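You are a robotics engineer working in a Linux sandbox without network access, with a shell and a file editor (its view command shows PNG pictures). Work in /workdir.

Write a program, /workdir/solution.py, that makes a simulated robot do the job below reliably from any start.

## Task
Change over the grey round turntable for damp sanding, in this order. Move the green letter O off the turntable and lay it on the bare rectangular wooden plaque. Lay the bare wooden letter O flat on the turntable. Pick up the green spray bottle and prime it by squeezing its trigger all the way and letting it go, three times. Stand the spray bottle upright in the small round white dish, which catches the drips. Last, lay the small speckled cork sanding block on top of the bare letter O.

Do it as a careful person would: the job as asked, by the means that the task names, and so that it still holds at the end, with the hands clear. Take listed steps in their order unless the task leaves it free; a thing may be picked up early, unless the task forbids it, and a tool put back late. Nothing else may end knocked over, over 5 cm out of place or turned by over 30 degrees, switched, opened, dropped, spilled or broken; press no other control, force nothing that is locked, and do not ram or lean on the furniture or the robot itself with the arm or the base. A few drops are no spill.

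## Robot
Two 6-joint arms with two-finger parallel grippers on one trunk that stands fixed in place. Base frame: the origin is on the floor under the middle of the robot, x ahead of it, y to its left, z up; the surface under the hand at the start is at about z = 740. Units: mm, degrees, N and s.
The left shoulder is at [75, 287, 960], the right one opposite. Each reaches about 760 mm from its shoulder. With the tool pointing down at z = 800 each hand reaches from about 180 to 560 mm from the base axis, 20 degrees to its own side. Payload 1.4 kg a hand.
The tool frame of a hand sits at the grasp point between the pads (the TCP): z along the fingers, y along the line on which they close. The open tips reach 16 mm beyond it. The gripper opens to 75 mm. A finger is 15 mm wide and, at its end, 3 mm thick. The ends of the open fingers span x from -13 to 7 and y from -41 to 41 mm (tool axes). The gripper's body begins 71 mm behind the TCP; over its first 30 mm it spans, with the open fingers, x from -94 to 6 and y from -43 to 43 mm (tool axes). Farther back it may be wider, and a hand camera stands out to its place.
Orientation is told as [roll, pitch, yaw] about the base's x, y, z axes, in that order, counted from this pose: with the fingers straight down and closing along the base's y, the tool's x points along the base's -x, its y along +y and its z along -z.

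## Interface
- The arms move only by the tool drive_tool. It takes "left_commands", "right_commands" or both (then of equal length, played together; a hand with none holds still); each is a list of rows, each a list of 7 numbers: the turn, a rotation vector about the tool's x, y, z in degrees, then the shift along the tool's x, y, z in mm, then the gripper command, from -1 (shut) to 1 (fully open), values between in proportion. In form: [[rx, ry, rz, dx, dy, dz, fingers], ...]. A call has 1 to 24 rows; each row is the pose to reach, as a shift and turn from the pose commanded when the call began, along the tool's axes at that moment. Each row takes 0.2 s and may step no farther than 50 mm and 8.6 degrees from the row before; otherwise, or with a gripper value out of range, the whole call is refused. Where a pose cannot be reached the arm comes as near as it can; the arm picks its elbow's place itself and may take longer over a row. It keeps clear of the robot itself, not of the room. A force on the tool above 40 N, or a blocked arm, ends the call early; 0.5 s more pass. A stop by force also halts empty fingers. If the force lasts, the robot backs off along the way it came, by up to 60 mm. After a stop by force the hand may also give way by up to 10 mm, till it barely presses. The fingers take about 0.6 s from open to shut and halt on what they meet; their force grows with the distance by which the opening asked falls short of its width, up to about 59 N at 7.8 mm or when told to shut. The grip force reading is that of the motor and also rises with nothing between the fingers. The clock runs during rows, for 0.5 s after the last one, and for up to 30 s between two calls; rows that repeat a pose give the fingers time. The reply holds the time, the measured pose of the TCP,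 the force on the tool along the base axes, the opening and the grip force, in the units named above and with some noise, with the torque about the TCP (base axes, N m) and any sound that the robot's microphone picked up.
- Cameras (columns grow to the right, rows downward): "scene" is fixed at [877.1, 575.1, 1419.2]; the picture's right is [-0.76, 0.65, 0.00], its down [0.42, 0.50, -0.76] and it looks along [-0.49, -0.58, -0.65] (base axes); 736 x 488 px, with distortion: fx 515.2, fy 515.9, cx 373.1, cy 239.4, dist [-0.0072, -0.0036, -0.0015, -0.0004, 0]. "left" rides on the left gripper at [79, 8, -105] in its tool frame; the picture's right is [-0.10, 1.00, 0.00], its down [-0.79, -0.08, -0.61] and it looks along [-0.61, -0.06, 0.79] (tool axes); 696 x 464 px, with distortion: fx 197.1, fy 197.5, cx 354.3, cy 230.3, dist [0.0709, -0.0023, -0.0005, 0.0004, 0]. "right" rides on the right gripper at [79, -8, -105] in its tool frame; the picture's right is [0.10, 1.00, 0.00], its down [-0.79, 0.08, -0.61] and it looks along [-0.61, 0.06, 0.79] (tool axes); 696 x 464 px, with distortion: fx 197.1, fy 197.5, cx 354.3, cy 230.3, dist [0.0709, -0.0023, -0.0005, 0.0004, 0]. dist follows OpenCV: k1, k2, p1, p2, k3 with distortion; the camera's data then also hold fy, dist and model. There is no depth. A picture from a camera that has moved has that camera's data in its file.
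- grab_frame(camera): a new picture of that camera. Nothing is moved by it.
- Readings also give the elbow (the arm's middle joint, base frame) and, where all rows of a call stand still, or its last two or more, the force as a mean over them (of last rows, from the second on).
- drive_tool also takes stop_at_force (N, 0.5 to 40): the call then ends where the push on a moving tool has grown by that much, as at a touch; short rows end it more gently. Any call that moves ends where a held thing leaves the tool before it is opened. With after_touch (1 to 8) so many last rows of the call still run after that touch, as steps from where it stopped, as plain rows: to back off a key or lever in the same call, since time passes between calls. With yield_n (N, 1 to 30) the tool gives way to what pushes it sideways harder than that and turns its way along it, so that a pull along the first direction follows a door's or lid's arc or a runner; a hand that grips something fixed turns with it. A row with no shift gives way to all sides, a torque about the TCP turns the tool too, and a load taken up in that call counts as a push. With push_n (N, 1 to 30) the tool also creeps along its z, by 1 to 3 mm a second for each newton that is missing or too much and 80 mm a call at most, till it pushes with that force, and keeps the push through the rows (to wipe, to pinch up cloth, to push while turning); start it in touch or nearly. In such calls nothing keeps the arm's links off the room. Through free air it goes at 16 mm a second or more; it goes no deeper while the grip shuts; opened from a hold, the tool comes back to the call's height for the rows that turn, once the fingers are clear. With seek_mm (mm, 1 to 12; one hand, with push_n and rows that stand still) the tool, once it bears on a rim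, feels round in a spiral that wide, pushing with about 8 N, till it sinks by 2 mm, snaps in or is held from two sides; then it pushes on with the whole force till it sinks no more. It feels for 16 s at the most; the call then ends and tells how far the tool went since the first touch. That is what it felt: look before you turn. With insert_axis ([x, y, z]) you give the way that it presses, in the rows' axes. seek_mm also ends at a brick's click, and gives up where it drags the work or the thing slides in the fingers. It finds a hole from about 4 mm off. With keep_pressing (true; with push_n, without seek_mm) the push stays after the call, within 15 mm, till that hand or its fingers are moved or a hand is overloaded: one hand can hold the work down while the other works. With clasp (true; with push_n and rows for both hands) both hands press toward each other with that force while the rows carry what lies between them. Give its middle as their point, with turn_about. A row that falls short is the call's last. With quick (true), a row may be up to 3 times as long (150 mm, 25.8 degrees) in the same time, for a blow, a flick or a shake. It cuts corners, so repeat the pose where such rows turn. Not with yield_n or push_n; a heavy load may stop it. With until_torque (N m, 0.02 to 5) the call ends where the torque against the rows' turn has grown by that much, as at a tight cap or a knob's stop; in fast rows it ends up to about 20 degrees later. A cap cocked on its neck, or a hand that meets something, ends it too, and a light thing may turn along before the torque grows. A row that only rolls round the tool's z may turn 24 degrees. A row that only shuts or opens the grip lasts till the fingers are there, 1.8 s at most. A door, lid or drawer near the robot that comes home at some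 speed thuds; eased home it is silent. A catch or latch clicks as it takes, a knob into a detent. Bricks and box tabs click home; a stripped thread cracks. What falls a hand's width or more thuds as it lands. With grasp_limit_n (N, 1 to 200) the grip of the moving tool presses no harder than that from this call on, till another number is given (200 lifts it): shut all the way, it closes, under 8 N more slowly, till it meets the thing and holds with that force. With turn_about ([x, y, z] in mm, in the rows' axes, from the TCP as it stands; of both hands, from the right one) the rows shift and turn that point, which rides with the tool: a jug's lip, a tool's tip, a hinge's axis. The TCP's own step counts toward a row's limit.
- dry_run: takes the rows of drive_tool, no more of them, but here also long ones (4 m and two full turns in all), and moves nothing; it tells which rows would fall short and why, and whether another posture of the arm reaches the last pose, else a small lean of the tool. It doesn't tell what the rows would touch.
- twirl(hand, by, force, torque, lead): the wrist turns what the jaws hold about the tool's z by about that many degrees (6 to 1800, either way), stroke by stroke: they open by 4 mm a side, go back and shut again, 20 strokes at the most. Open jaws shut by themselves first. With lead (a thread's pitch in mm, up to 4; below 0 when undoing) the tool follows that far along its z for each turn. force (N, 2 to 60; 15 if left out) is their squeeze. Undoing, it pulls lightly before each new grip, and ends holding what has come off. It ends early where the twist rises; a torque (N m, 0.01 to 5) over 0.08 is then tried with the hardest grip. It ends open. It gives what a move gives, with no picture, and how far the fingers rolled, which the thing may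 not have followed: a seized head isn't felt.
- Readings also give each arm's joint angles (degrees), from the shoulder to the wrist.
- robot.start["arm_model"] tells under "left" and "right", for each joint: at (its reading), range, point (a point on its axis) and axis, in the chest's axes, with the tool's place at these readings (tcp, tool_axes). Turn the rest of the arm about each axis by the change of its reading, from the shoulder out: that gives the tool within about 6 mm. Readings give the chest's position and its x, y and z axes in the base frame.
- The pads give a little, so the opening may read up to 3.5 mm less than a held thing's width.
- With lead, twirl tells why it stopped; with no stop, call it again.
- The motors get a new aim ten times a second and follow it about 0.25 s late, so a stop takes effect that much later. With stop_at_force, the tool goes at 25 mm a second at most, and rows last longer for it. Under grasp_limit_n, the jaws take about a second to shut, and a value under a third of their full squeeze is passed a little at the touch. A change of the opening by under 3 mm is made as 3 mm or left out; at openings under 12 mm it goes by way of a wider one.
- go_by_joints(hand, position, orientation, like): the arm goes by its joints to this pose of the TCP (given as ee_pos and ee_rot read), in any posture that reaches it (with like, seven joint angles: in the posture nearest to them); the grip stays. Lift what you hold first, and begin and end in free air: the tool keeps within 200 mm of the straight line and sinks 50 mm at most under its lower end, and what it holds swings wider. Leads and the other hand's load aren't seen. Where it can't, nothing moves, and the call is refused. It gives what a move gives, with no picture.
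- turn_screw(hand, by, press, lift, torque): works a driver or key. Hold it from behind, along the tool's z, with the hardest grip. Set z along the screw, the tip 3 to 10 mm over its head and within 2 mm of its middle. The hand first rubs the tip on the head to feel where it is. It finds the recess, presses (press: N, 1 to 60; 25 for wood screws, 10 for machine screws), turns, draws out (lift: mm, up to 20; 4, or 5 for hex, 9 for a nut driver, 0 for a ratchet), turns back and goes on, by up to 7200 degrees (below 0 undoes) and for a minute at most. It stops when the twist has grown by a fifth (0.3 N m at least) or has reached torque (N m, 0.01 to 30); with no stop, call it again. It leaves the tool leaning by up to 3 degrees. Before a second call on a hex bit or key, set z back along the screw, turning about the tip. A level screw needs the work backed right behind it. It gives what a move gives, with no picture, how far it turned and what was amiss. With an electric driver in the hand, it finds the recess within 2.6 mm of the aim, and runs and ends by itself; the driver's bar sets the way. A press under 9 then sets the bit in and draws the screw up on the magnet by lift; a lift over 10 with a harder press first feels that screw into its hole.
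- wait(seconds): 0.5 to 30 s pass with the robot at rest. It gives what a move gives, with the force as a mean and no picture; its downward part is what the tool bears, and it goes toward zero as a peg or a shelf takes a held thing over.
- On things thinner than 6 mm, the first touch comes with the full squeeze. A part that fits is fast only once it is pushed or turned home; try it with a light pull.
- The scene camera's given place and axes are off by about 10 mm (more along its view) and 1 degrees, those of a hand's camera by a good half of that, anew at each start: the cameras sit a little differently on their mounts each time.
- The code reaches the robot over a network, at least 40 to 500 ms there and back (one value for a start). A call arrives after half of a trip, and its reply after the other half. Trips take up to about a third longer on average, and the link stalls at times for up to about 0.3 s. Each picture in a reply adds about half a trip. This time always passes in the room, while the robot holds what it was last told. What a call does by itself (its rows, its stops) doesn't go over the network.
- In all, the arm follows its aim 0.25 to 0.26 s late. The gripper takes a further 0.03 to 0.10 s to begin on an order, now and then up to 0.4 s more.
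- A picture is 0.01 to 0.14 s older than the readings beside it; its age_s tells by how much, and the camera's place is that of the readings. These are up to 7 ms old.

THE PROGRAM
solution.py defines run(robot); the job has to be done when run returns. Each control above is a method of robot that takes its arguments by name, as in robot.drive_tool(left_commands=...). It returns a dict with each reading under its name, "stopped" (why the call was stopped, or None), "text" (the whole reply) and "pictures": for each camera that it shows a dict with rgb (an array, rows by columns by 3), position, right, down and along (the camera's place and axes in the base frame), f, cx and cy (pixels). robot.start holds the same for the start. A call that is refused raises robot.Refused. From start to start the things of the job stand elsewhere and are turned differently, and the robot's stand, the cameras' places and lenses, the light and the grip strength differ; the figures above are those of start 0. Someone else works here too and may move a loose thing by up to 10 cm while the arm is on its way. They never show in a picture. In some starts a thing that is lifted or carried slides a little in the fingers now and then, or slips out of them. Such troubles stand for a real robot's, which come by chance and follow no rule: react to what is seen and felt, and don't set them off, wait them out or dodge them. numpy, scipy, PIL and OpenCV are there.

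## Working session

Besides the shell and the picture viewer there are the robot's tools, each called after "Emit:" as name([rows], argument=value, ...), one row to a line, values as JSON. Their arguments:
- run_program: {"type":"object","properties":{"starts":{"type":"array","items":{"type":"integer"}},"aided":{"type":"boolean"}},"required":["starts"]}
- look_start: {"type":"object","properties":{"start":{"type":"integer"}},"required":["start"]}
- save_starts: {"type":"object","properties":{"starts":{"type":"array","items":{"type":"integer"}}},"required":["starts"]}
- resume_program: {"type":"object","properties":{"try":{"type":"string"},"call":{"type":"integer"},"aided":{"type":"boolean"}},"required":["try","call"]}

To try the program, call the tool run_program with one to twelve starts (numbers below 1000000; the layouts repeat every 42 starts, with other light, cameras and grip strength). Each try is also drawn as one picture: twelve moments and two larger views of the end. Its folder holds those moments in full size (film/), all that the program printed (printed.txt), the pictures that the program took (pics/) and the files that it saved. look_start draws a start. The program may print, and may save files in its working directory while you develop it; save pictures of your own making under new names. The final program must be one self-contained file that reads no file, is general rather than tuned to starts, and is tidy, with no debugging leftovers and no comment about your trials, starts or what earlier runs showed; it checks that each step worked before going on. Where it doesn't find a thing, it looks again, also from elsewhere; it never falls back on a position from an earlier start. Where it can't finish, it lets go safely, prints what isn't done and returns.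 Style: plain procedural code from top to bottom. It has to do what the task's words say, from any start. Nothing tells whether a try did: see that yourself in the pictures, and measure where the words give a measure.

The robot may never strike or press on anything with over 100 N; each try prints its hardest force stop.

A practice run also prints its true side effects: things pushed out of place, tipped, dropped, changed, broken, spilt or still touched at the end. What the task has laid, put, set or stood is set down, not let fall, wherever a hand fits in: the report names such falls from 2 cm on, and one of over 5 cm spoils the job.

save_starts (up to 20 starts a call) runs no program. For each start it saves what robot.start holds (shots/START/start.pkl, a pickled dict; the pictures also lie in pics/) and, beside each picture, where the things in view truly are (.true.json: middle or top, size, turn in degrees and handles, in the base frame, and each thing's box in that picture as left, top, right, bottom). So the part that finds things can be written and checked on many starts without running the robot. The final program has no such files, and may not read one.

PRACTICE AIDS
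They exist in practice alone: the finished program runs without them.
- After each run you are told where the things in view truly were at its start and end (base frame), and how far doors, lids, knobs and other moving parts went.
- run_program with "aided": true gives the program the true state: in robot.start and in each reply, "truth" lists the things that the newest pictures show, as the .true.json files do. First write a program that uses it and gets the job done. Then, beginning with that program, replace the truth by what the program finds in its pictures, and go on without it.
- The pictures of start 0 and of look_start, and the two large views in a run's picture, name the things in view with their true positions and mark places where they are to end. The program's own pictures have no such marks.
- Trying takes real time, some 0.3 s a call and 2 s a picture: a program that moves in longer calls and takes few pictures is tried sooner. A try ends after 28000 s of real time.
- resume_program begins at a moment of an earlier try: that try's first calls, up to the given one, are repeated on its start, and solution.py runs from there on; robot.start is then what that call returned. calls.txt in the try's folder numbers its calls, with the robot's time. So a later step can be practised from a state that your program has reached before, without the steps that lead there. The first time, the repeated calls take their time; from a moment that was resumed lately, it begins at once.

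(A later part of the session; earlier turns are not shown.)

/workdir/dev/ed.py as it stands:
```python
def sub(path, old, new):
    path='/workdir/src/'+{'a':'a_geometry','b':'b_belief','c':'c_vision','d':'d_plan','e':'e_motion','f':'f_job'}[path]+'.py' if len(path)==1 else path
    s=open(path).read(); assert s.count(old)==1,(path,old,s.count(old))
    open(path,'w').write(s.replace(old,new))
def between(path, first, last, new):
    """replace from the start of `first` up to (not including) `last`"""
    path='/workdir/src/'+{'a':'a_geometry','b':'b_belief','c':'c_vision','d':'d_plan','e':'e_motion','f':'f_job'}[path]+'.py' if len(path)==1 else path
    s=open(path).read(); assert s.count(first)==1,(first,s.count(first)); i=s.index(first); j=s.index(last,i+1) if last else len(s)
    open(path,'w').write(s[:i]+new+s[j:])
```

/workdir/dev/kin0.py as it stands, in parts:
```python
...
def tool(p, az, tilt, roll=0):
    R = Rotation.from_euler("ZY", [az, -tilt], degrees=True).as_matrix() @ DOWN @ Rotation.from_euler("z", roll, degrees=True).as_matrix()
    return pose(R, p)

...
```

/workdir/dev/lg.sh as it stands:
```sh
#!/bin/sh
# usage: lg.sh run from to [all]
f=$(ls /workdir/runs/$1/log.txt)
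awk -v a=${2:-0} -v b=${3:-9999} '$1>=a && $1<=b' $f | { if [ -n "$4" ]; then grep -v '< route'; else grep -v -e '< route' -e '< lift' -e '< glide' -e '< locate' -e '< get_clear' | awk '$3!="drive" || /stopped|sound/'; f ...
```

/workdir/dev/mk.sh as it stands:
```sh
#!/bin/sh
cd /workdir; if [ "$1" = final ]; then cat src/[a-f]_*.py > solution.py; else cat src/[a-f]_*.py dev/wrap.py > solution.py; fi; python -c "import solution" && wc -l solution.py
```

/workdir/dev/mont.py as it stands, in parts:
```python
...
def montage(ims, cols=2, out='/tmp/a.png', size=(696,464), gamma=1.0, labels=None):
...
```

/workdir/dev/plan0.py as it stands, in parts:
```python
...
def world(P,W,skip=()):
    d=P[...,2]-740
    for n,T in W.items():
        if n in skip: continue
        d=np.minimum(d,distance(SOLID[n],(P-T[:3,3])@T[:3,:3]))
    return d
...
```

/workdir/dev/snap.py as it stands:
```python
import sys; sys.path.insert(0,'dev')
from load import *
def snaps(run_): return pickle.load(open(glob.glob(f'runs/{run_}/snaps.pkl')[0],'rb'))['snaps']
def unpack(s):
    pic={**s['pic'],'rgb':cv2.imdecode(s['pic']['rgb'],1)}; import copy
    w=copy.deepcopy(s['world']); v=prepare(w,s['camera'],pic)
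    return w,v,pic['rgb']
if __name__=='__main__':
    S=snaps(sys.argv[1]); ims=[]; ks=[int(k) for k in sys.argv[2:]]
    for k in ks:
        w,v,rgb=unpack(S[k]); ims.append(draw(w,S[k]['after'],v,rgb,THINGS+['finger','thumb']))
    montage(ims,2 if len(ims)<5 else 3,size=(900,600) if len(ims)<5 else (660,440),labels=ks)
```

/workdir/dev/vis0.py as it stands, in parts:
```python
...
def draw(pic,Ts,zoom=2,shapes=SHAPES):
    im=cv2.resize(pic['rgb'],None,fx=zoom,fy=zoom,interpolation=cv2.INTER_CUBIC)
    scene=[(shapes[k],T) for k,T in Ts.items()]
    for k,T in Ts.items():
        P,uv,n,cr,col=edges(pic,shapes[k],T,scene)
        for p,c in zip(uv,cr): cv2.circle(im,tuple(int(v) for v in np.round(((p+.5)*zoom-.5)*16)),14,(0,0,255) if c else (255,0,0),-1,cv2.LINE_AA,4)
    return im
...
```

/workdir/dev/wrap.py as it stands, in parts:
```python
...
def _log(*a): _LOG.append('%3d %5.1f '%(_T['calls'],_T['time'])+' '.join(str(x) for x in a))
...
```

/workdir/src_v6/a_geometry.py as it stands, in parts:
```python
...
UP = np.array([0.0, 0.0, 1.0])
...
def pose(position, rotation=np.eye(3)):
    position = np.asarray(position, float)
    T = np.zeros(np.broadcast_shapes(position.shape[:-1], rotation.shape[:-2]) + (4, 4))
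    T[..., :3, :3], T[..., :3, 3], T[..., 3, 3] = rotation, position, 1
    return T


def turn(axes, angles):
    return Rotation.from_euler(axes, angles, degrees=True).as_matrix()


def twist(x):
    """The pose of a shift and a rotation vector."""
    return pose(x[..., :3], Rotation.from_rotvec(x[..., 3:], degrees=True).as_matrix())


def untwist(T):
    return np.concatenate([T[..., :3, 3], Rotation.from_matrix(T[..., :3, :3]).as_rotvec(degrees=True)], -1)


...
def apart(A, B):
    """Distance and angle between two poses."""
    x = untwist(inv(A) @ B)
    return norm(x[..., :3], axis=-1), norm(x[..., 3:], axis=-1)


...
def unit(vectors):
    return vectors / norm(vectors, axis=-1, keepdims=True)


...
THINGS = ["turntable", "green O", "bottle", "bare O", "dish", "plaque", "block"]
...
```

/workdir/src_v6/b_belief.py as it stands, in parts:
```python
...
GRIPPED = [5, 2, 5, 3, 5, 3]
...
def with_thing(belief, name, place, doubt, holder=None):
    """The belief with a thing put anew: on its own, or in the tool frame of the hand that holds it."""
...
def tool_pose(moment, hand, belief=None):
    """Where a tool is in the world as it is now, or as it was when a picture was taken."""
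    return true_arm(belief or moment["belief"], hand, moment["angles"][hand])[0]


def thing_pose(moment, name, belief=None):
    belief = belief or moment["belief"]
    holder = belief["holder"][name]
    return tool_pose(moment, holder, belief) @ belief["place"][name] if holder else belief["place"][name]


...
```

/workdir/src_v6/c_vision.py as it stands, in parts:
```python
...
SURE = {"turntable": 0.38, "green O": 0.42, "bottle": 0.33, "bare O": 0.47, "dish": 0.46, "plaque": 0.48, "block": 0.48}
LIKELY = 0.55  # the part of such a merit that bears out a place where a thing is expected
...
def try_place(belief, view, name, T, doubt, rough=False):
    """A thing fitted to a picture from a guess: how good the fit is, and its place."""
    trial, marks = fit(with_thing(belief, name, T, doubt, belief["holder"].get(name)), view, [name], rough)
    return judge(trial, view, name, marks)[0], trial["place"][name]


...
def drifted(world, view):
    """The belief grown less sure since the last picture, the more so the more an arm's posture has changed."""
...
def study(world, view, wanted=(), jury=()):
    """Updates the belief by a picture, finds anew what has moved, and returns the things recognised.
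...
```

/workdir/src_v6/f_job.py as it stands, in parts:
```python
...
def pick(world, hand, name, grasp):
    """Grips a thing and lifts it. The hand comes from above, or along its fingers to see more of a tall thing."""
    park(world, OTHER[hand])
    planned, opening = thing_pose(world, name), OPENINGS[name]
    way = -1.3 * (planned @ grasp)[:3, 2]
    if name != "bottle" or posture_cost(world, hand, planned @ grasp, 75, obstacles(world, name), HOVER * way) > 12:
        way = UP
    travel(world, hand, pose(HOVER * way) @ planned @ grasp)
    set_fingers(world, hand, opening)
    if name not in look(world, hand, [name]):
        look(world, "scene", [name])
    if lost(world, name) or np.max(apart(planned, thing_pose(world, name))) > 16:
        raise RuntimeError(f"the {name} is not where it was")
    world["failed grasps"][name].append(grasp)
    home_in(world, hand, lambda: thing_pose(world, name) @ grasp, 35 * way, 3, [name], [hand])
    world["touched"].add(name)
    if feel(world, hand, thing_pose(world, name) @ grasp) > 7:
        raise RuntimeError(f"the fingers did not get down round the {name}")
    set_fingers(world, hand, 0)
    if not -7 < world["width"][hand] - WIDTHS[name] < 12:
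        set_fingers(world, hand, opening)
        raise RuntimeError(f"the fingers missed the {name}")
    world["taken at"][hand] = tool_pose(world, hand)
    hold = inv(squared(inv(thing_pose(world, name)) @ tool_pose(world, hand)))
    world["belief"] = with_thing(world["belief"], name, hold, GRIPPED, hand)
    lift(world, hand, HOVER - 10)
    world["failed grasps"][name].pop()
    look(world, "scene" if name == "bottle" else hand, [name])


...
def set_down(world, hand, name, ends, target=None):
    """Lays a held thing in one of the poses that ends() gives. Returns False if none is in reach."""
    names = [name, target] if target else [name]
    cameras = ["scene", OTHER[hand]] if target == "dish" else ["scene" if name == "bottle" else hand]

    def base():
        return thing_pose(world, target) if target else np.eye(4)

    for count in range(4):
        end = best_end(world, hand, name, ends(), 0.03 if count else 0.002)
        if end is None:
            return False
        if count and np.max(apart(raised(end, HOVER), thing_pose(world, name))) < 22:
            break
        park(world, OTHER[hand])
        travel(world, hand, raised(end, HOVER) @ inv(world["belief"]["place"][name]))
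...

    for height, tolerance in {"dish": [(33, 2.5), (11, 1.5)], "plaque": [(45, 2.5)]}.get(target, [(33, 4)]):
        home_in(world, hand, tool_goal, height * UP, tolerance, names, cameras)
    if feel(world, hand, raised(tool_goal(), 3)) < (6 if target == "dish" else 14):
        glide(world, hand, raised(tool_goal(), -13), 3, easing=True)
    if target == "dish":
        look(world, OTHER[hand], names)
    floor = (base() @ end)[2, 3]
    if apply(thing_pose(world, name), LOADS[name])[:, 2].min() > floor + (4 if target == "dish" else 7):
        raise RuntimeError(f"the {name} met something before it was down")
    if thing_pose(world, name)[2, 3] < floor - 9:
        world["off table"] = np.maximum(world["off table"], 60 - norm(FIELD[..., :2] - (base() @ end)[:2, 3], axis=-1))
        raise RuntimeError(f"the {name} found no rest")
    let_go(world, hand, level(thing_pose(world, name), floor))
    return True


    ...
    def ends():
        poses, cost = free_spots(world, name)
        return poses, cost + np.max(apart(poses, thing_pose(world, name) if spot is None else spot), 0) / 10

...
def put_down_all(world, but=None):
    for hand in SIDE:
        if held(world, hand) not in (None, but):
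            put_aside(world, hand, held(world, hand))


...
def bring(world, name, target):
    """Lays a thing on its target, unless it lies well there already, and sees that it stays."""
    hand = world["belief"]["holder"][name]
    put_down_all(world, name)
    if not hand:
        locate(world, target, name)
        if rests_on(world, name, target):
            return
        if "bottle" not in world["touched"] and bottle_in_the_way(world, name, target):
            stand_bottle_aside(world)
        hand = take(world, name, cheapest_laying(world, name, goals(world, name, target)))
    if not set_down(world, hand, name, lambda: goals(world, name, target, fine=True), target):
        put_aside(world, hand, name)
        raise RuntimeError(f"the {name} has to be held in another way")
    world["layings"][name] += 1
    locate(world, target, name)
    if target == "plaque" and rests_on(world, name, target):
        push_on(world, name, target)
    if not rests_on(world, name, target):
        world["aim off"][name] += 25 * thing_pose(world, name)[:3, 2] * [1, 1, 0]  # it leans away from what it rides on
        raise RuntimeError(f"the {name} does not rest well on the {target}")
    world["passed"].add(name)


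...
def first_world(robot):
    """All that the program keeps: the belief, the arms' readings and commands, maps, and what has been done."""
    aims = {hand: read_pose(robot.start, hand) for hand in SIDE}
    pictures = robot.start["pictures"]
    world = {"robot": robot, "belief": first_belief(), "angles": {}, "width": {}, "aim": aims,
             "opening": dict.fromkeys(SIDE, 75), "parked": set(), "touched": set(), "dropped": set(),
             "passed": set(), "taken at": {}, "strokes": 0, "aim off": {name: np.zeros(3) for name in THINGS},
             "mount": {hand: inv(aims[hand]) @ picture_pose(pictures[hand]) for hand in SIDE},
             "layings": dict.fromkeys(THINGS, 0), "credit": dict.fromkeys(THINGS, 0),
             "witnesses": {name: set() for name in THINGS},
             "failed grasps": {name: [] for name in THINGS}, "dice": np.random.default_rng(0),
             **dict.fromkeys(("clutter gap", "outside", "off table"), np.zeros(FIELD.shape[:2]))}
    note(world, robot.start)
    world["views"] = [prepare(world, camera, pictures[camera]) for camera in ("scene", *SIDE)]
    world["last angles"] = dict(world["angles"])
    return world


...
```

View /tmp/a.png

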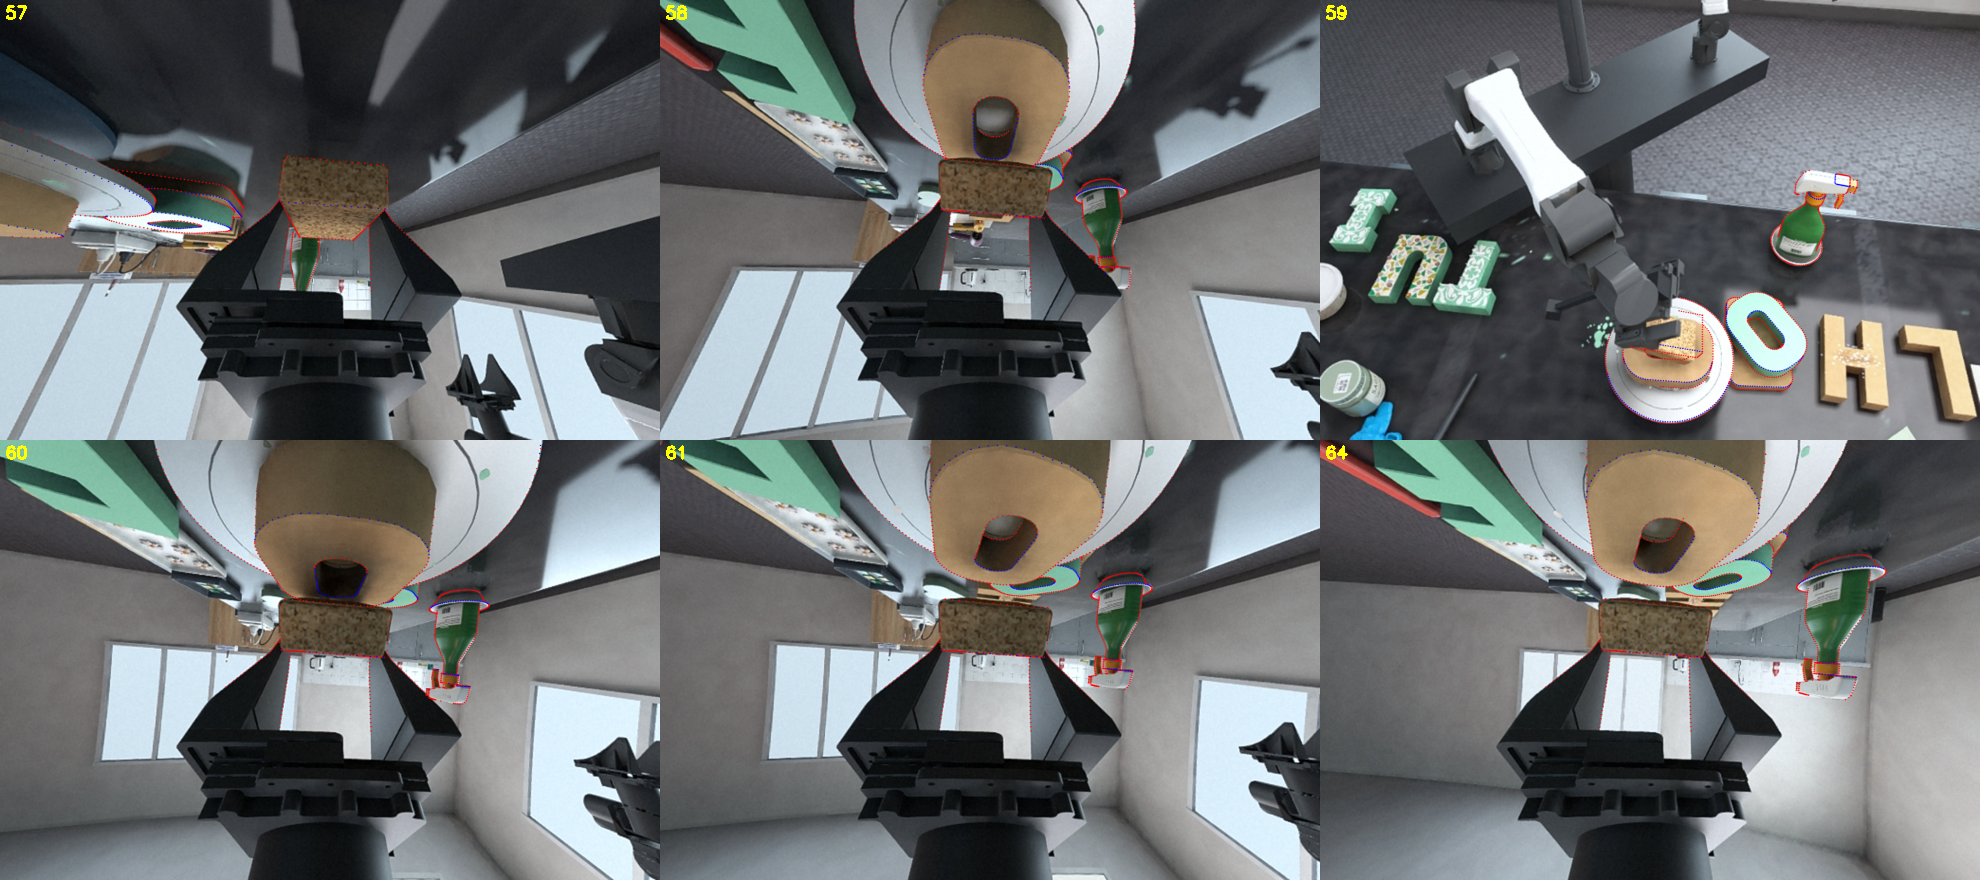

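```bash
cd /workdir; cat > /tmp/q.py <<'EOF'
import sys; sys.path.insert(0,'dev')
from snap import *
D=pickle.load(open('runs/043_start2023/snaps.pkl','rb')); S=D['snaps']
def hold(b): 
    T=b['place']['block']; return T[:3,3], untwist(inv(S[57]['after']['place']['block'])@T)
for k in range(57,len(S)):
    if S[k]['after']['holder']['block']: print(k,S[k]['camera'],*hold(S[k]['after']))
ims=[]
for k in (59,62,65):
    w,v,rgb=unpack(S[k]); w.update(D['maps'])
    b=drifted(w,v)
    for droop in (0,-12,12,-25,25):
        q,T=try_place(b,v,'block',pose([0,0,0],turn('y',droop))@b['place']['block'],GRIPPED,True); print(k,droop,'%.2f'%q,T[:3,3],untwist(inv(S[57]['after']['place']['block'])@T))
    print(study(w,v,['block']),hold(w['belief']))
    im=draw(w,w['belief'],v,rgb,THINGS+['finger','thumb'],4); ims.append(im[1200:1900,1200:2100])
montage(ims,3,size=(660,513),labels=[59,62,65])
print(SURE,LIKELY)
EOF
python /tmp/q.py; sed -n 1,228p src/c_vision.py
```

```text
57 right [-8.9  0.  36.5] [-0.  0. -0. -0.  0. -0.]
58 right [ 3.8  2.1 40.7] [ -7.9   2.1 -10.9   1.1  17.6   1.7]
59 scene [ 3.8  2.1 40.7] [ -7.9   2.1 -10.9   1.1  17.6   1.7]
60 right [ 3.9  1.9 40.8] [ -7.9   1.8 -11.    0.6  17.7   1.7]
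61 right [ 3.9  1.7 40.9] [ -7.8   1.7 -11.    0.4  17.7   1.6]
62 scene [ 3.9  1.7 40.9] [ -7.8   1.7 -11.    0.4  17.7   1.6]
63 right [ 3.8  1.7 40.9] [ -7.7   1.6 -11.    0.3  17.7   1.5]
64 right [ 4.  2. 41.] [ -7.8   2.  -11.2   0.5  17.7   1.8]
65 scene [ 7.2 -4.4 39.9] [-11.   -4.4 -12.2  -0.7  19.3  -5.5]
66 right [ 7.1 -4.5 39.7] [-11.1  -4.5 -12.   -0.9  19.9  -5.4]
67 right [ 8.1 -4.5 39.4] [-12.1  -4.5 -12.3  -1.   20.3  -5.3]
68 scene [ 8.7 -4.6 40.4] [-12.   -4.6 -13.4  -1.1  21.   -5.3]
69 right [ 8.9 -4.8 40.1] [-12.3  -4.9 -13.3  -1.1  21.7  -5.3]
70 right [ 9.4 -4.7 40.1] [-12.8  -4.8 -13.6  -1.   22.   -5.3]
71 scene [ 9.1 -4.2 42.2] [-11.2  -4.3 -15.1  -0.8  22.1  -4.6]
72 right [ 8.8 -4.2 41.6] [-11.3  -4.2 -14.5  -0.9  22.7  -4.5]
73 right [ 9.2 -4.1 41.5] [-11.7  -4.2 -14.6  -0.8  22.8  -4.5]
74 scene [ 8.9 -3.5 42.7] [-10.8  -3.6 -15.4  -0.6  23.1  -3.9]
75 right [ 9.  -3.5 42.4] [-11.1  -3.6 -15.3  -0.6  23.4  -3.8]
76 right [ 9.4 -3.5 42.2] [-11.5  -3.5 -15.4  -0.6  23.7  -3.8]
77 scene [14.8 -3.  41.4] [-16.3  -3.  -17.9  -0.6  28.8  -3.1]
78 right [15.1 -2.9 41.9] [-16.3  -2.9 -18.5  -0.4  28.9  -3.2]
59 0 0.25 [16.4 -2.4 39.4] [-18.8  -2.4 -17.2  -0.3  25.7  -1.9]
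59 -12 0.25 [15.8 -3.7 39.9] [-18.   -3.7 -17.2  -2.2  15.8  -0.8]
59 12 0.28 [17.5 -1.8 40.4] [-19.1  -1.8 -18.6  -0.4  32.3  -0.4]
59 -25 0.27 [14.  -5.3 41.2] [-15.9  -5.3 -17.2  -2.6   6.9  -1.8]
59 25 0.26 [17.4 -1.2 41.7] [-18.3  -1.2 -19.6   0.   37.4   0.9]
['turntable', 'green O', 'bottle', 'bare O', 'dish', 'plaque'] (array([ 3.8,  2.1, 40.7]), array([ -7.9,   2.1, -10.9,   1.1,  17.6,   1.7]))
62 0 0.38 [16.2 -3.8 40.2] [-18.1  -3.8 -17.7  -1.7  26.2  -3.3]
62 -12 0.34 [12.5 -5.3 39.8] [-15.4  -5.4 -15.2  -2.2  17.9  -6.3]
62 12 0.36 [19.  -2.6 40.2] [-20.5  -2.7 -19.4  -1.2  32.8  -0.8]
62 -25 0.28 [ 7.  -7.5 37.6] [-12.3  -7.5 -10.2  -2.9   7.3  -9.4]
62 25 0.38 [20.4 -1.7 41. ] [-21.2  -1.8 -20.8  -0.2  37.8   0.8]
['turntable', 'green O', 'bottle', 'bare O', 'dish', 'plaque'] (array([ 3.9,  1.7, 40.9]), array([ -7.8,   1.7, -11. ,   0.4,  17.7,   1.6]))
65 0 0.43 [14.2 -3.1 41.2] [-15.9  -3.1 -17.3  -1.   24.4  -3.1]
65 -12 0.41 [ 9.9 -4.3 41.6] [-12.3  -4.4 -15.1  -1.4  17.1  -5.3]
65 12 0.43 [17.4 -2.  41.2] [-18.6  -2.  -19.2  -0.6  31.7  -0.6]
65 -25 0.36 [ 3.8 -6.3 40.4] [ -8.   -6.4 -10.6  -2.1   7.5  -8.3]
65 25 0.44 [20.3 -1.  41.2] [-20.9  -1.  -20.9  -0.1  38.8   1.8]
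['turntable', 'green O', 'bottle', 'bare O', 'dish', 'plaque', 'block'] (array([ 7.2, -4.4, 39.9]), array([-11. ,  -4.5, -12.1,  -0.7,  19.3,  -5.6]))
{'turntable': 0.38, 'green O': 0.42, 'bottle': 0.33, 'bare O': 0.47, 'dish': 0.46, 'plaque': 0.48, 'block': 0.48} 0.55


# ---------------------------------------------------------------- pictures

def colour_maps(image):
    """How well each pixel suits each of the colours that the shapes name, from 0 to 1."""
    hue, rich, value = cv2.split(cv2.cvtColor(image, cv2.COLOR_RGB2HSV))
    glare = ramp(value, 0.8, 0.95)
    warm = ramp(hue, 14, 20) * ramp(hue - 14 * glare, 56, 48)
    tan = warm * ramp(rich, 0.15, 0.25) * ramp(value, 0.15, 0.27)
    light = image.mean(2)
    speckle = cv2.blur(np.abs(light - cv2.medianBlur(light, 5)) / (light + 0.1), (5, 5))
    maps = {"tan": tan, "cork": tan * (0.2 + 0.8 * ramp(speckle, 0.006, 0.012)),
            "orange": warm * ramp(rich, 0.45, 0.6) * ramp(value, 0.2, 0.3),
            "mint": ramp(hue, 105, 125) * ramp(hue, 190, 175) * ramp(rich, 0.1, 0.2) * ramp(value, 0.14, 0.25),
            "green": ramp(hue, 90, 105) * ramp(hue, 160, 150) * ramp(rich, 0.1, 0.4) * ramp(value, 0.08, 0.14)}
    maps = {colour: np.maximum(suits, 0.4 * glare * ramp(rich, 0.45, 0.3)) for colour, suits in maps.items()}
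    return {**maps, "white": ramp(rich, 0.3, 0.2) * ramp(value, 0.3, 0.6), "bright": ramp(value, 0.22, 0.45),
            "dark": ramp(value, 0.55, 0.4) * ramp(rich * value, 0.12, 0.07)}


def picture_pose(picture):
    axes = np.array([picture["right"], picture["down"], picture["along"]], float).T
    return pose(picture["position"], Rotation.from_matrix(axes).as_matrix())


def prepare(world, camera, picture):
    """A view: a picture with its colour maps, its lens and the arms' readings at its time."""
    image = cv2.GaussianBlur(np.float32(picture["rgb"]) / 255, (0, 0), 0.6)
    colours = {colour: np.uint8(255 * suits + 0.5) for colour, suits in colour_maps(image).items()}
    if "block" in world["dropped"]:  # it may have come down with its smooth side up
        colours["cork"] = colours["tan"]
    T, mount = picture_pose(picture), world["mount"].get(camera)
    if camera in SIDE:
        world["angles"][camera] = backward(camera, T @ inv(mount))[0]
    return {"camera": camera, "image": image, "colours": colours, "pose": T, "mount": mount,
            "angles": dict(world["angles"]), "width": dict(world["width"]),
            "focal": np.array([picture["f"], picture.get("fy", picture["f"])]),
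            "centre": np.array([picture["cx"], picture["cy"]]), "lens": picture.get("dist", np.zeros(5))}


def project(view, points):
    """The pixels of points given in the camera's frame."""
    x, y = (np.clip(points[..., k] / np.maximum(points[..., 2], 1), -3, 3) for k in (0, 1))
    k1, k2, p1, p2, k3 = view["lens"]
    r = x * x + y * y
    gain = 1 + r * (k1 + r * (k2 + r * k3))
    bent = [x * gain + 2 * p1 * x * y + p2 * (r + 2 * x * x), y * gain + p1 * (r + 2 * y * y) + 2 * p2 * x * y]
    return np.stack(bent, -1) * view["focal"] + view["centre"]


def in_frame(view, pixels):
    return ((pixels > 3) & (pixels < np.array(view["image"].shape[1::-1]) - 4)).all(-1)


def sample(image, pixels):
    return cv2.remap(image, np.float32(pixels), None, cv2.INTER_LINEAR, borderMode=cv2.BORDER_REPLICATE)


def suiting(view, colour, pixels):
    return np.float32(sample(view["colours"][colour], pixels)) / 255


def sample_colours(view, colours, pixels):
    """For each row of pixels, how well they suit that row's colour."""
    values = np.zeros(pixels.shape[:2], np.float32)
    for colour in set(colours):
        values[colours == colour] = suiting(view, colour, pixels[colours == colour])
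    return values


def outline(shape, eye):
    """The edges that a shape shows to an eye: points, outward normals, whether it is a crease, colour."""
    found = []
    for piece in SHAPES[shape]:
        for points, normals in piece["skins"]:
            facing = (normals * (eye - points)).sum(-1)
            both = np.concatenate([points, normals, facing[..., None]], -1)
            for a, b in ((both, np.roll(both, 1, 1)), (both[:-1], both[1:])):
                flips = a[..., 6] * b[..., 6] < 0
                a, b = a[flips], b[flips]
                rim = a + (b - a) * a[:, 6:] / (a[:, 6:] - b[:, 6:])
                found.append((rim[:, :3], rim[:, 3:6], np.zeros(len(rim), bool), np.full(len(rim), piece["colour"])))
            for ring, up in ((0, -1), (-1, 1)):
                lid, side = up * (eye[2] - points[ring, :, 2]), facing[ring]
                crease, shown = (lid > 0) & (side > 0), (lid > 0) | (side > 0)
                out = np.abs(lid)[:, None] * normals[ring] + np.outer(np.where(crease, -side, abs(side)), up * UP)
                found.append((points[ring][shown], out[shown], crease[shown], np.full(shown.sum(), piece["colour"])))
    points, normals, crease, colour = (np.concatenate(column) for column in zip(*found))
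    return points, unit(normals), crease, colour


def expected_edges(belief, view, names):
    """The visible edges of some shapes in a picture, and how their pixels change with the state."""
    nearby = nudged(belief, np.vstack([np.zeros(STATES), 0.01 * np.eye(STATES)]))
    cameras = camera_pose(view, nearby)
    poses = {name: thing_pose(view, name, nearby) for name in names if name in belief["place"]}
    if view["camera"] in SIDE:
        fingers = finger_solids(tool_pose(view, view["camera"], nearby), view["width"][view["camera"]])
        poses.update({name: T for name, T in fingers if name in names})
    solids = all_solids(view, belief)
    columns = []
    for name, T in poses.items():
        seen_as = inv(cameras) @ T
        points, normals, crease, colour = outline(name, inv(seen_as[0])[:3, 3])
        keep = in_frame(view, project(view, apply(seen_as[0], points))) & ~(crease & (colour == "dark"))
        keep[keep] = ~hidden(solids, apply(T[0], points[keep]), cameras[0, :3, 3])
        if keep.sum() < 15:
            continue
        spots = apply(seen_as, points[keep])
        pixels = project(view, spots)
        away = norm(spots[0], axis=1)
        along = project(view, spots[0] + np.cross(spots[0] / away[:, None], normals[keep] @ seen_as[0, :3, :3].T))
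        across = (along - pixels[0])[:, ::-1] * [1, -1]
        scale = norm(across, axis=1) + 1e-9
        columns.append((np.full(keep.sum(), name), pixels[0], across / scale[:, None], crease[keep], colour[keep],
                        np.moveaxis(pixels[1:] - pixels[0], 0, -1) / 0.01, view["focal"][0] / spots[0, :, 2],
                        np.full(keep.sum(), keep.mean())))
    keys = "name", "pixel", "normal", "crease", "colour", "slope", "scale", "share"
    return dict(zip(keys, map(np.concatenate, zip(*columns))))


def match_edges(view, edges, pixels, reach):
    """Along each edge's normal, the offset of the best edge in the picture and how good that is."""
    steps = np.arange(-np.ceil(reach) - 3.5, np.ceil(reach) + 3.6, 0.5)
    line = pixels[:, None] + steps[:, None] * edges["normal"][:, None]
    shades, suits = sample(view["image"], line), sample_colours(view, edges["colour"], line)
    jump = norm(shades[:, 7:-5] - shades[:, 5:-7], axis=-1)
    contrast = jump / (jump + 0.02 + 0.03 * norm(shades[:, 6:-6], axis=-1))
    inner = (suits[:, :-12] + suits[:, 2:-10] + suits[:, 3:-9]) / 3
    outer = (suits[:, 12:] + suits[:, 10:-2] + suits[:, 9:-3]) / 3
    quality = contrast * (0.15 + 0.85 * inner) * np.where(edges["crease"][:, None], 0.6 * outer, 1 - 0.5 * outer)
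    quality = quality[:, 1:-1] * (jump[:, 1:-1] >= jump[:, 2:]) * (jump[:, 1:-1] >= jump[:, :-2])
    steps, rows = steps[7:-7], np.arange(len(pixels))
    best = (quality * np.exp(-0.5 * (steps / reach) ** 2)).argmax(1)
    a, b, c = (jump[rows, best + k] for k in range(3))
    return steps[best] + 0.5 * np.clip(0.5 * (a - c) / np.minimum(a - 2 * b + c, -1e-6), -0.5, 0.5), quality[rows, best]


def rim_score(view, colours, inner, outer):
    """For many tries side by side, how well pixels just inside and outside an outline suit it."""
    jump = norm(sample(view["image"], inner) - sample(view["image"], outer), axis=-1)
    inside, outside = sample_colours(view, colours, inner), sample_colours(view, colours, outer)
    return (jump / (jump + 0.12) * (0.1 + 0.9 * inside) * (1 - 0.6 * outside) * in_frame(view, inner)).mean(0)


def rough_step(view, edges, cov):
    """Where the belief is vague, a step of the state that brings the outlines onto their colours."""
    rng = np.random.default_rng(0)
    rim = np.flatnonzero(~edges["crease"])
    rim = rim[::1 + len(rim) // 400]
    root = np.linalg.cholesky(cov + 1e-9 * np.eye(STATES))
    _, size, ways = np.linalg.svd(edges["slope"][rim].reshape(-1, STATES) @ root, full_matrices=False)
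    ways = root @ ways[size > 1.5 * np.sqrt(len(rim))].T
    if not ways.size:
        return np.zeros(STATES)
    moves = edges["slope"][rim] @ ways
    middle, spread = np.zeros(ways.shape[1]), np.full(ways.shape[1], 1.4)
    for gap in (8, 6, 4, 3, 2.5):
        tries = middle + spread * rng.standard_normal((400, len(middle)))
        pixels = edges["pixel"][rim, None] + np.swapaxes(moves @ tries.T, 1, 2)
        aside = gap * edges["normal"][rim, None]
        score = rim_score(view, edges["colour"][rim], pixels - aside, pixels + aside) - 0.002 * (tries ** 2).sum(1)
        best = tries[np.argsort(-score)[:20]]
        middle, spread = best.mean(0), 1.2 * best.std(0)
    return ways @ middle


def fit(belief, view, names, rough=True):
    """The belief updated by the edges of some shapes, and for each the quality and the visible share."""
    known = inv(belief["cov"])
    step, information, marks = np.zeros(STATES), known, {}
    for reaches in ((), (8, 5, 4), (3, 2, 2))[not rough:]:
        edges = expected_edges(nudged(belief, step), view, names)
        if not edges:
            return belief, {}
        if not reaches:
            step = rough_step(view, edges, belief["cov"])
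            continue
        slope = np.einsum("nk,nks->ns", edges["normal"], edges["slope"])
        _, owner, counts = np.unique(edges["name"], return_inverse=True, return_counts=True)
        trust = 20 / np.maximum(counts, 80)[owner] / (0.3 ** 2 + (0.6 * edges["scale"]) ** 2)
        slack = np.maximum(1, 0.8 * edges["scale"])
        origin = step
        for reach in reaches:
            offset, quality = match_edges(view, edges, edges["pixel"] + edges["slope"] @ (step - origin), reach + 1)
            wanted = offset + slope @ step
            for _ in range(3):
                miss = (wanted - slope @ step) / slack
                weight = trust * quality / (1 + (miss / (0.35 * reach)) ** 2)
                information = known + slope.T @ (weight[:, None] * slope)
                step = np.linalg.solve(information, slope.T @ (weight * wanted))
        agrees = quality * ramp(np.abs(wanted - slope @ step) / slack, 1.6, 0.6)
        for name in set(edges["name"]):
            own = edges["name"] == name
            marks[name] = agrees[own].sum() / np.where(edges["crease"][own], 0.6, 1).sum(), edges["share"][own][0]
    return {**nudged(belief, step), "cov": inv(information)}, marks


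# ---------------------------------------------------------------- finding things

CELL, TILE = 5.0, 12
FIELD = pose([-120, -840, 0])[:3, 3] + CELL * np.moveaxis(np.mgrid[:18 * TILE, :28 * TILE, :1][..., 0], 0, -1)
HEADINGS = {"turntable": [0], "dish": [0], "bottle": range(0, 360, 30),
            **dict.fromkeys(["green O", "bare O", "plaque", "block"], range(0, 180, 12))}
SURE = {"turntable": 0.38, "green O": 0.42, "bottle": 0.33, "bare O": 0.47, "dish": 0.46, "plaque": 0.48, "block": 0.48}
LIKELY = 0.55  # the part of such a merit that bears out a place where a thing is expected
COARSEST = 4.0  # mm a pixel, beyond which a picture is not searched


def charted(chart, points):
    """What a map of the field says at some points."""
    cell = np.clip(np.rint((points[..., :2] - FIELD[0, 0, :2]) / CELL), 0, np.array(chart.shape) - 1).astype(int)
    return chart[cell[..., 0], cell[..., 1]]


def candidates(belief, view, name, near):
    """The poses, tile by tile over the table, at which a thing's outline suits the picture best."""
    camera = camera_pose(view, belief)
    spots = FIELD + ground(belief, name, FIELD)[..., None] * UP
    body = SHAPES[name][0]
    middle = spots + (body["low"] + body["high"]) / 2 * UP
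    pixels = project(view, apply(inv(camera), middle))
    suits = cv2.blur(suiting(view, body["colour"], pixels) * in_frame(view, pixels), (13, 13))
    others = [(other, T) for other, T in belief["place"].items()
              if not belief["holder"][other] and name not in CARRIERS.get(other, ())]
    allowed = (suits > 0.25) & (distance(others, spots + 25 * UP) > 8)
    allowed &= norm(spots - camera[:3, 3], axis=-1) < COARSEST * view["focal"][0]
```

View /tmp/a.png

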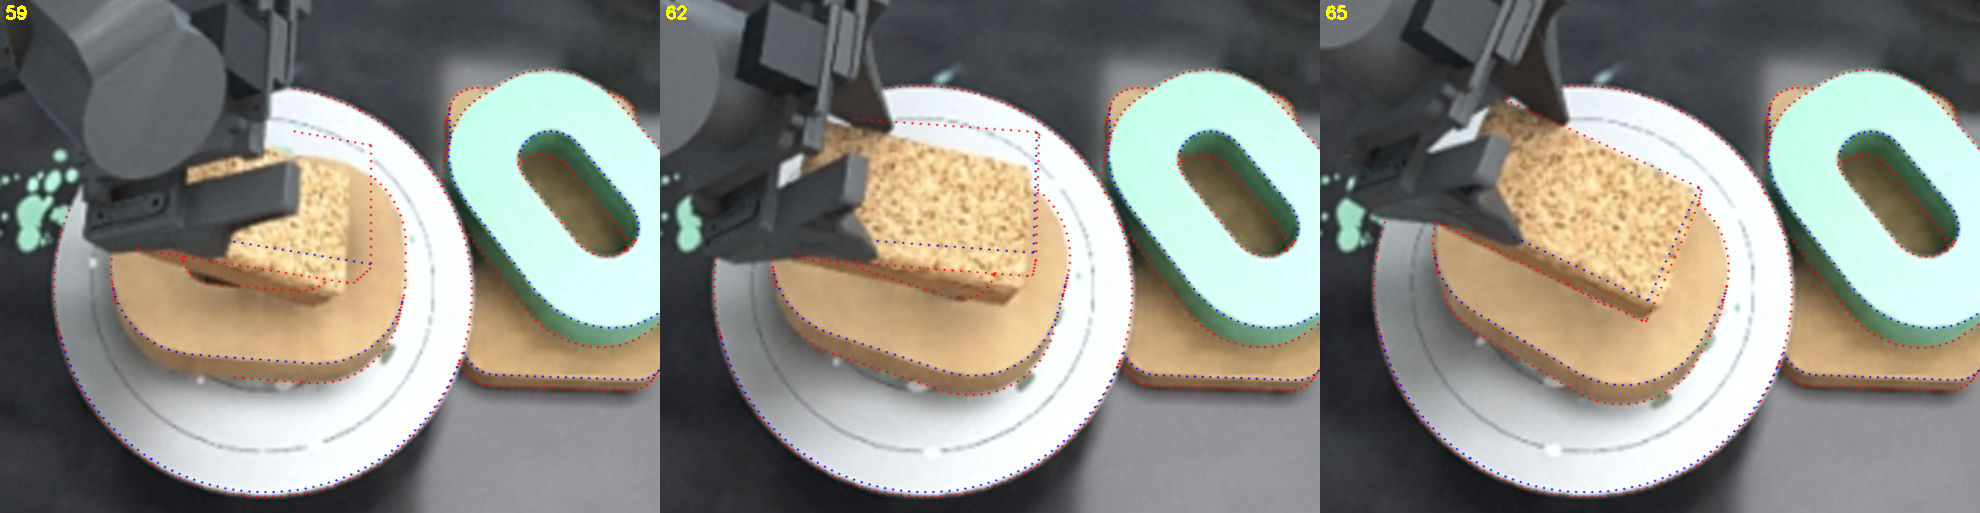

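```bash
cd /workdir; grep -c "met something" runs/0[2-4]*/printed.txt | grep -v ":0"; grep -h "Trouble" runs/03[4-9]*/printed.txt runs/04*/printed.txt | sed 's/left\|right/X/g' | sort | uniq -c | sort -rn; W=190 dev/lg.sh 043_start2023 295 330 all | grep -v "locate"
```

```text
runs/029_start42/printed.txt:1
runs/033_start457/printed.txt:1
runs/043_start2023/printed.txt:6
     11 Trouble: the bottle slipped out of the X hand
     11 Trouble: no grasp of the green O will do
      9 Trouble: the green O slipped out of the X hand
      9 Trouble: no free spot for the block
      7 Trouble: the bare O is not where it was
      6 Trouble: the block met something before it was down
      5 Trouble: the bottle did not stay on the dish
      4 Trouble: the bottle does not rest well on the dish
      3 Trouble: the block is not where it was
      2 Trouble: the fingers did not get down round the green O
      2 Trouble: the bare O slipped out of the X hand
      1 Trouble: the green O is not where it was
      1 Trouble: the green O has to be held in another way
      1 Trouble: the green O does not rest well on the plaque
      1 Trouble: the fingers did not get round the trigger
      1 Trouble: the bottle has to be held in another way
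      1 Trouble: the X hand did not come in line with the turntable
      1 Trouble: the X hand did not come in line with the block
      1 Trouble: the X arm stopped (X hand): the held thing X the tool; the commanded pose is now the measured one
295 492.4 drive r 8 [575. -229.2 881.2] w 60.8 f 55.2 [0. 0.6 3. ] 
295 492.4 < glide [right] miss [8.3 1.2 13. ] 2.7deg
296 493.9 drive r 4 [574.5 -230.6 879.6] w 60.8 f 54.9 [-3.9 -0.9 2.5] 
296 493.9 < glide [right] miss [7.8 -0.2 11.4] 3.1deg
297 495.5 drive r 4 [576. -228.8 880.1] w 60.8 f 55.5 [-4. -0.9 3. ] 
297 495.5 < glide [right] miss [9.3 1.6 11.9] 3.0deg
297 495.5 !! set_down RuntimeError(the block met something before it was down)
299 500.5 drive r 16 [426.6 -200.5 829.8] w 60.8 f 55.0 [0.1 -0.6 1.5] 
299 500.5 < travel [right] [427.1 -202. 831.6] h71 t55 miss [-1. -0.3 -1.3]
301 501.8 look#76 right blo | tur gre blo |
303 504.2 look#77 scene | tur gre bot bar dis pla blo |
304 506.3 drive r 3 [423.3 -199.5 806.2] w 60.8 f 55.5 [-0.8 0.3 1. ] 
304 506.3 < glide [right] miss [-2.6 1.9 -1.8] 0.4deg
306 507.5 look#78 right blo | tur gre blo |
307 509.9 drive r 1 [425.9 -203.3 808.6] w 60.8 f 55.0 [-2.5 2.4 -1.9] 
307 509.9 < glide [right] miss [-1. -0.8 0.3] 0.5deg
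307 509.9 < home_in [right] miss [-1. -0.8 0.3] 0.5deg
308 512.3 drive r 8 [428.7 -195.8 788.1] w 60.8 f 55.4 [-0.4 -0.9 6.1] 
308 512.3 < glide [right] miss [1.8 6.5 10.2] 3.0deg
309 513.9 drive r 4 [430.3 -196.8 786.2] w 60.8 f 54.7 [-4.6 1. 6.6] 
309 513.9 < glide [right] miss [3.4 5.5 8.4] 3.1deg
310 515.2 drive r 3 [429.8 -195.6 785.9] w 60.8 f 55.0 [-0.8 -0.7 5.2] 
310 515.2 < glide [right] miss [2.9 6.7 8.1] 3.3deg
311 517.7 drive r 9 [430.1 -191.5 776.9] w 60.8 f 55.2 [-1.2 -0.9 8.8] 
311 517.7 < glide [right] miss [3.2 10.7 15.4] 5.8deg
312 519.1 drive r 3 [430.5 -190.9 779.3] w 60.8 f 54.8 [-2.1 0.2 0.4] 
313 520.4 drive r 2 [430.6 -190.7 779.3] w 74.9 f 0.0 [-0.8 -0.3 1.3] 
314 522.8 drive r 8 [431.3 -191.2 839.3] w 74.9 f 0.0 [0.4 0.7 -2.4] 
314 522.8 < glide [right] miss [1.1 -0.5 -1. ] 0.4deg
316 524.0 look#79 right blo | tur gre blo |
316 524.0 < set_down [right, block] True
318 532.2 drive r 24 [249.5 -479.7 1032.9] w 74.9 f 0.1 [0.3 -0.9 0.3] 
319 533.4 drive r 2 [231.5 -509.9 1051.8] w 74.9 f 0.0 [-1. 3.5 -3.9] 
319 533.4 < travel [right] [233.6 -506.8 1050. ] h-50 t20 miss [1.2 0.9 -1.4]
```

```bash
cd /workdir; cat runs/029_start42/printed.txt runs/033_start457/printed.txt; grep -l "no free spot" runs/03[4-9]*/printed.txt runs/04*/printed.txt; grep -h "JUMP" runs/03[4-9]*/log.txt runs/04*/log.txt | grep " t[0-9]" | head; python - <<'EOF'
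import sys; sys.path.insert(0,'dev')
from snap import *
# in-hand slides over past runs
for f in sorted(glob.glob('runs/03[4-9]*/snaps.pkl')+glob.glob('runs/04*/snaps.pkl')):
    S=pickle.load(open(f,'rb'))['snaps']
    for k,s in enumerate(S):
        b,a=s['world']['belief'],s['after']
        for n,h in a['holder'].items():
            if h and b['holder'].get(n)==h:
                d,ang=apart(b['place'][n],a['place'][n])
                if ang>(12 if 'O' in n else 7) or d>12: print(f.split('/')[1],k,s['camera'],n,'%.0fmm %.0fdeg'%(d,ang))
EOF
```

```text
Trouble: the green O slipped out of the right hand
Trouble: the right hand did not come in line with the green O
Trouble: the right hand did not come in line with the green O
Trouble: the green O met something before it was down
Trouble: the green O slipped out of the right hand
Trouble: the right hand did not come in line with the plaque
Trouble: lost sight of the block
Trouble: lost sight of the block
Trouble: lost sight of the block
Trouble: lost sight of the block
Trouble: lost sight of the block
Trouble: lost sight of the block
Trouble: lost sight of the block
Not done: lay the block on the bare O; check that all of it holds
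Trouble: the green O met something before it was down
The turntable is changed over.
runs/034_start1009/printed.txt
 52  95.2 look#20 scene bot | tur gre bot bar dis pla blo | JUMP ['bot'] (0,-5,-0) bot(0,1,2 t4/4) 0.3s
186 280.9 look#47 scene dis bot | tur gre bot bar dis pla blo | JUMP ['bot'] (4,-5,-0) dis(4,0,-0) bot(8,-2,1 t2/4) 0.8s
431 607.7 look#90 scene bot dis | tur gre bot bar dis pla blo | JUMP ['bot'] (4,-5,-0) dis(5,-1,-0) bot(2,1,-1 t5/6) 0.8s
503 702.6 look#103 scene bot dis | tur gre bot bar dis pla blo | JUMP ['bot'] (4,-6,-0) dis(4,-0,-0) bot(5,-1,4 t3/3) 0.7s
184 321.1 look#45 right bar tur | tur bot bar | JUMP ['bar'] (5,6,-0) bar(4,1,0 t4/4) 0.6s
034_start1009 55 left block 17mm 10deg
034_start1016 43 scene bottle 15mm 4deg
036_start1022 34 left green O 10mm 13deg
036_start1023 22 scene bottle 16mm 4deg
038_start1023 20 scene bottle 13mm 5deg
039_start1023 90 scene bottle 18mm 7deg
039_start1023 103 scene bottle 15mm 4deg
040_start1045 32 right green O 16mm 16deg
040_start1045 36 right green O 15mm 11deg
040_start2020 64 scene bottle 13mm 3deg
040_start2020 68 scene bottle 28mm 7deg
042_start79 45 right bare O 13mm 4deg
043_start2023 20 right green O 14mm 2deg
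043_start2023 58 right block 14mm 18deg
043_start2023 65 scene block 7mm 8deg
```

```bash
cd /workdir; cat > /tmp/e7.py <<'EOF'
import sys; sys.path.insert(0,'dev')
from ed import *
sub('f','''    world["taken at"][hand] = tool_pose(world, hand)
''','''    world["taken at"][hand], world["attempts"] = tool_pose(world, hand), 0
''')
sub('f','''    """Lays a held thing in one of the poses that ends() gives. Returns False if none is in reach."""
    names''','''    """Lays a held thing in one of the poses that ends() gives. Returns False if none is in reach.

    On a free spot, a flat thing that has slid round in the fingers may touch down early with one end.
    """
    world["attempts"] += 1
    slack = {"dish": 4, None: 7 if name == "bottle" else 12 * world["attempts"]}.get(target, 7)
    names''')
sub('f','floor + (4 if target == "dish" else 7):','floor + slack:')
sub('f','''    """Lays a thing on its target, unless it lies well there already, and sees that it stays."""
    hand = world["belief"]["holder"][name]
    put_down_all(world, name)
''','''    """Lays a thing on its target, unless it lies well there already, and sees that it stays.

    A hold with which that has failed twice is given up for a new one.
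    """
    put_down_all(world, but=name if world["attempts"] < 2 else None)
    hand = world["belief"]["holder"][name]
''')
sub('f','''"strokes": 0, "aim off": {name: np.zeros(3) for name in THINGS},
''','''"attempts": 0, "strokes": 0,
             "aim off": {name: np.zeros(3) for name in THINGS},
''')
EOF
python /tmp/e7.py; dev/mk.sh; sed -n 225,240p runs/043_start2023/calls.txt | cut -c1-150
```

```text
1998 solution.py
225 376.1 s grab_frame
226 379.2 s drive_tool
227 380.6 s drive_tool
228 383.1 s drive_tool
229 384.3 s wait
230 384.6 s grab_frame
231 386.0 s go_by_joints
232 390.1 s drive_tool
233 391.4 s wait
234 391.6 s grab_frame
235 394.1 s wait
236 394.3 s grab_frame
237 397.6 s drive_tool
238 398.9 s wait
239 399.2 s grab_frame
240 402.8 s drive_tool
```

Emit:
run_program(starts=[2023], aided=true)

```text
start 2023: the program ran to its end; ended at 436 s after 278 calls; force stops 0; side effects: none; picture: runs/044_start2023/film.png
truly, at the start (base frame, mm): ring letter middle [575.0, -247.0, 813.0], turned 127.0 degrees; bare plaque middle [665.0, -76.0, 749.0], turned 141.0 degrees; bare oh letter middle [389.0, -372.0, 755.0], turned -51.0 degrees; banding wheel top top [601.0, -233.0, 798.0], turned -135.0 degrees; water mister middle [389.0, 81.0, 852.0], turned -132.0 degrees; small spray bottle trigger middle [409.0, 104.0, 920.0], turned to -0.0 degrees (shut 0.0, open 20.0); mixing dish middle [563.0, 130.0, 754.0], turned 158.0 degrees; sanding block middle [446.0, -114.0, 755.0], turned -124.0 degrees; stencilled tee letter middle [222.0, -436.0, 755.0], turned -135.0 degrees; banding wheel head middle [601.0, -233.0, 792.0], turned to -0.0 degrees (shut 0.0, open 360.0); banding wheel middle [601.0, -233.0, 762.0], turned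 -135.0 degrees; mosaic letter middle [135.0, -527.0, 755.0], turned -135.0 degrees
truly, at the end (base frame, mm): ring letter middle [668.0, -64.0, 773.0], turned 85.0 degrees; bare plaque middle [665.0, -76.0, 749.0], turned 141.0 degrees; bare oh letter middle [602.0, -233.0, 813.0], turned -52.0 degrees; banding wheel top top [601.0, -233.0, 798.0], turned -136.0 degrees; water mister middle [569.0, 140.0, 862.0], turned -141.0 degrees; small spray bottle trigger middle [592.0, 161.0, 929.0], turned to -0.0 degrees (shut 0.0, open 20.0); mixing dish middle [565.0, 132.0, 754.0], turned 158.0 degrees; sanding block middle [604.0, -233.0, 844.0], turned -142.0 degrees; stencilled tee letter middle [222.0, -436.0, 755.0], turned -135.0 degrees; jar lid middle [319.0, -695.0, 819.0], turned 160.0 degrees; mosaic letter middle [135.0, -527.0, 755.0], turned -135.0 degrees; sage paint jar middle [319.0, -695.0, 782.0], turned 160.0 degrees; tub lid middle [81.0, -703.0, 789.0], turned 171.0 degrees; filler tub middle [81.0, -703.0, 765.0], turned 171.0 degrees; grey paintbrush middle [457.0, -603.0, 746.0], turned -57.0 degrees; crumpled glove middle [423.0, -719.0, 746.0]
truly, parts that move: small spray bottle trigger turns from 0 (shut) to 20 (open) degrees: -0 at the start, -0 to 20 on the way, -0 at the end; banding wheel head turns from 0 (shut) to 360 (open) degrees: -0 at the start, -1.4 to -0 on the way, -1.3 at the end
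The turntable is changed over.
```

```bash
cd /workdir; cat >> dev/wrap.py <<'EOF'
_BIAS={}; _FROZEN={}
_pick2=pick
def pick(world,hand,name,grasp):
    _FROZEN.clear(); _pick2(world,hand,name,grasp)
    if name in _BIAS:
        T=thing_pose(world,name); tool=tool_pose(world,hand); z=unit(tool[:3,2]*[1,1,0]); ax=np.cross(z,UP)
        p=T[:3,3]-50*z; B=pose(p)@twist(np.r_[0,0,0,_BIAS.pop(name)*ax])@pose(-p)@T
        _FROZEN[name]=inv(tool)@B; _log('!! BIAS',name,B[:3,3]-T[:3,3]); world['belief']=with_thing(world['belief'],name,_FROZEN[name],GRIPPED,hand)
_study2=study
def study(world,view,wanted=(),jury=()):
    seen=_study2(world,view,wanted,jury)
    for n,P in _FROZEN.items():
        if world['belief']['holder'][n]: world['belief']=with_thing(world['belief'],n,P,GRIPPED,world['belief']['holder'][n])
    return seen
EOF
sed -i "s/^_BIAS={}; /_BIAS={'block':17,'bare O':14}; /" dev/wrap.py; dev/mk.sh
```

```text
2012 solution.py
```

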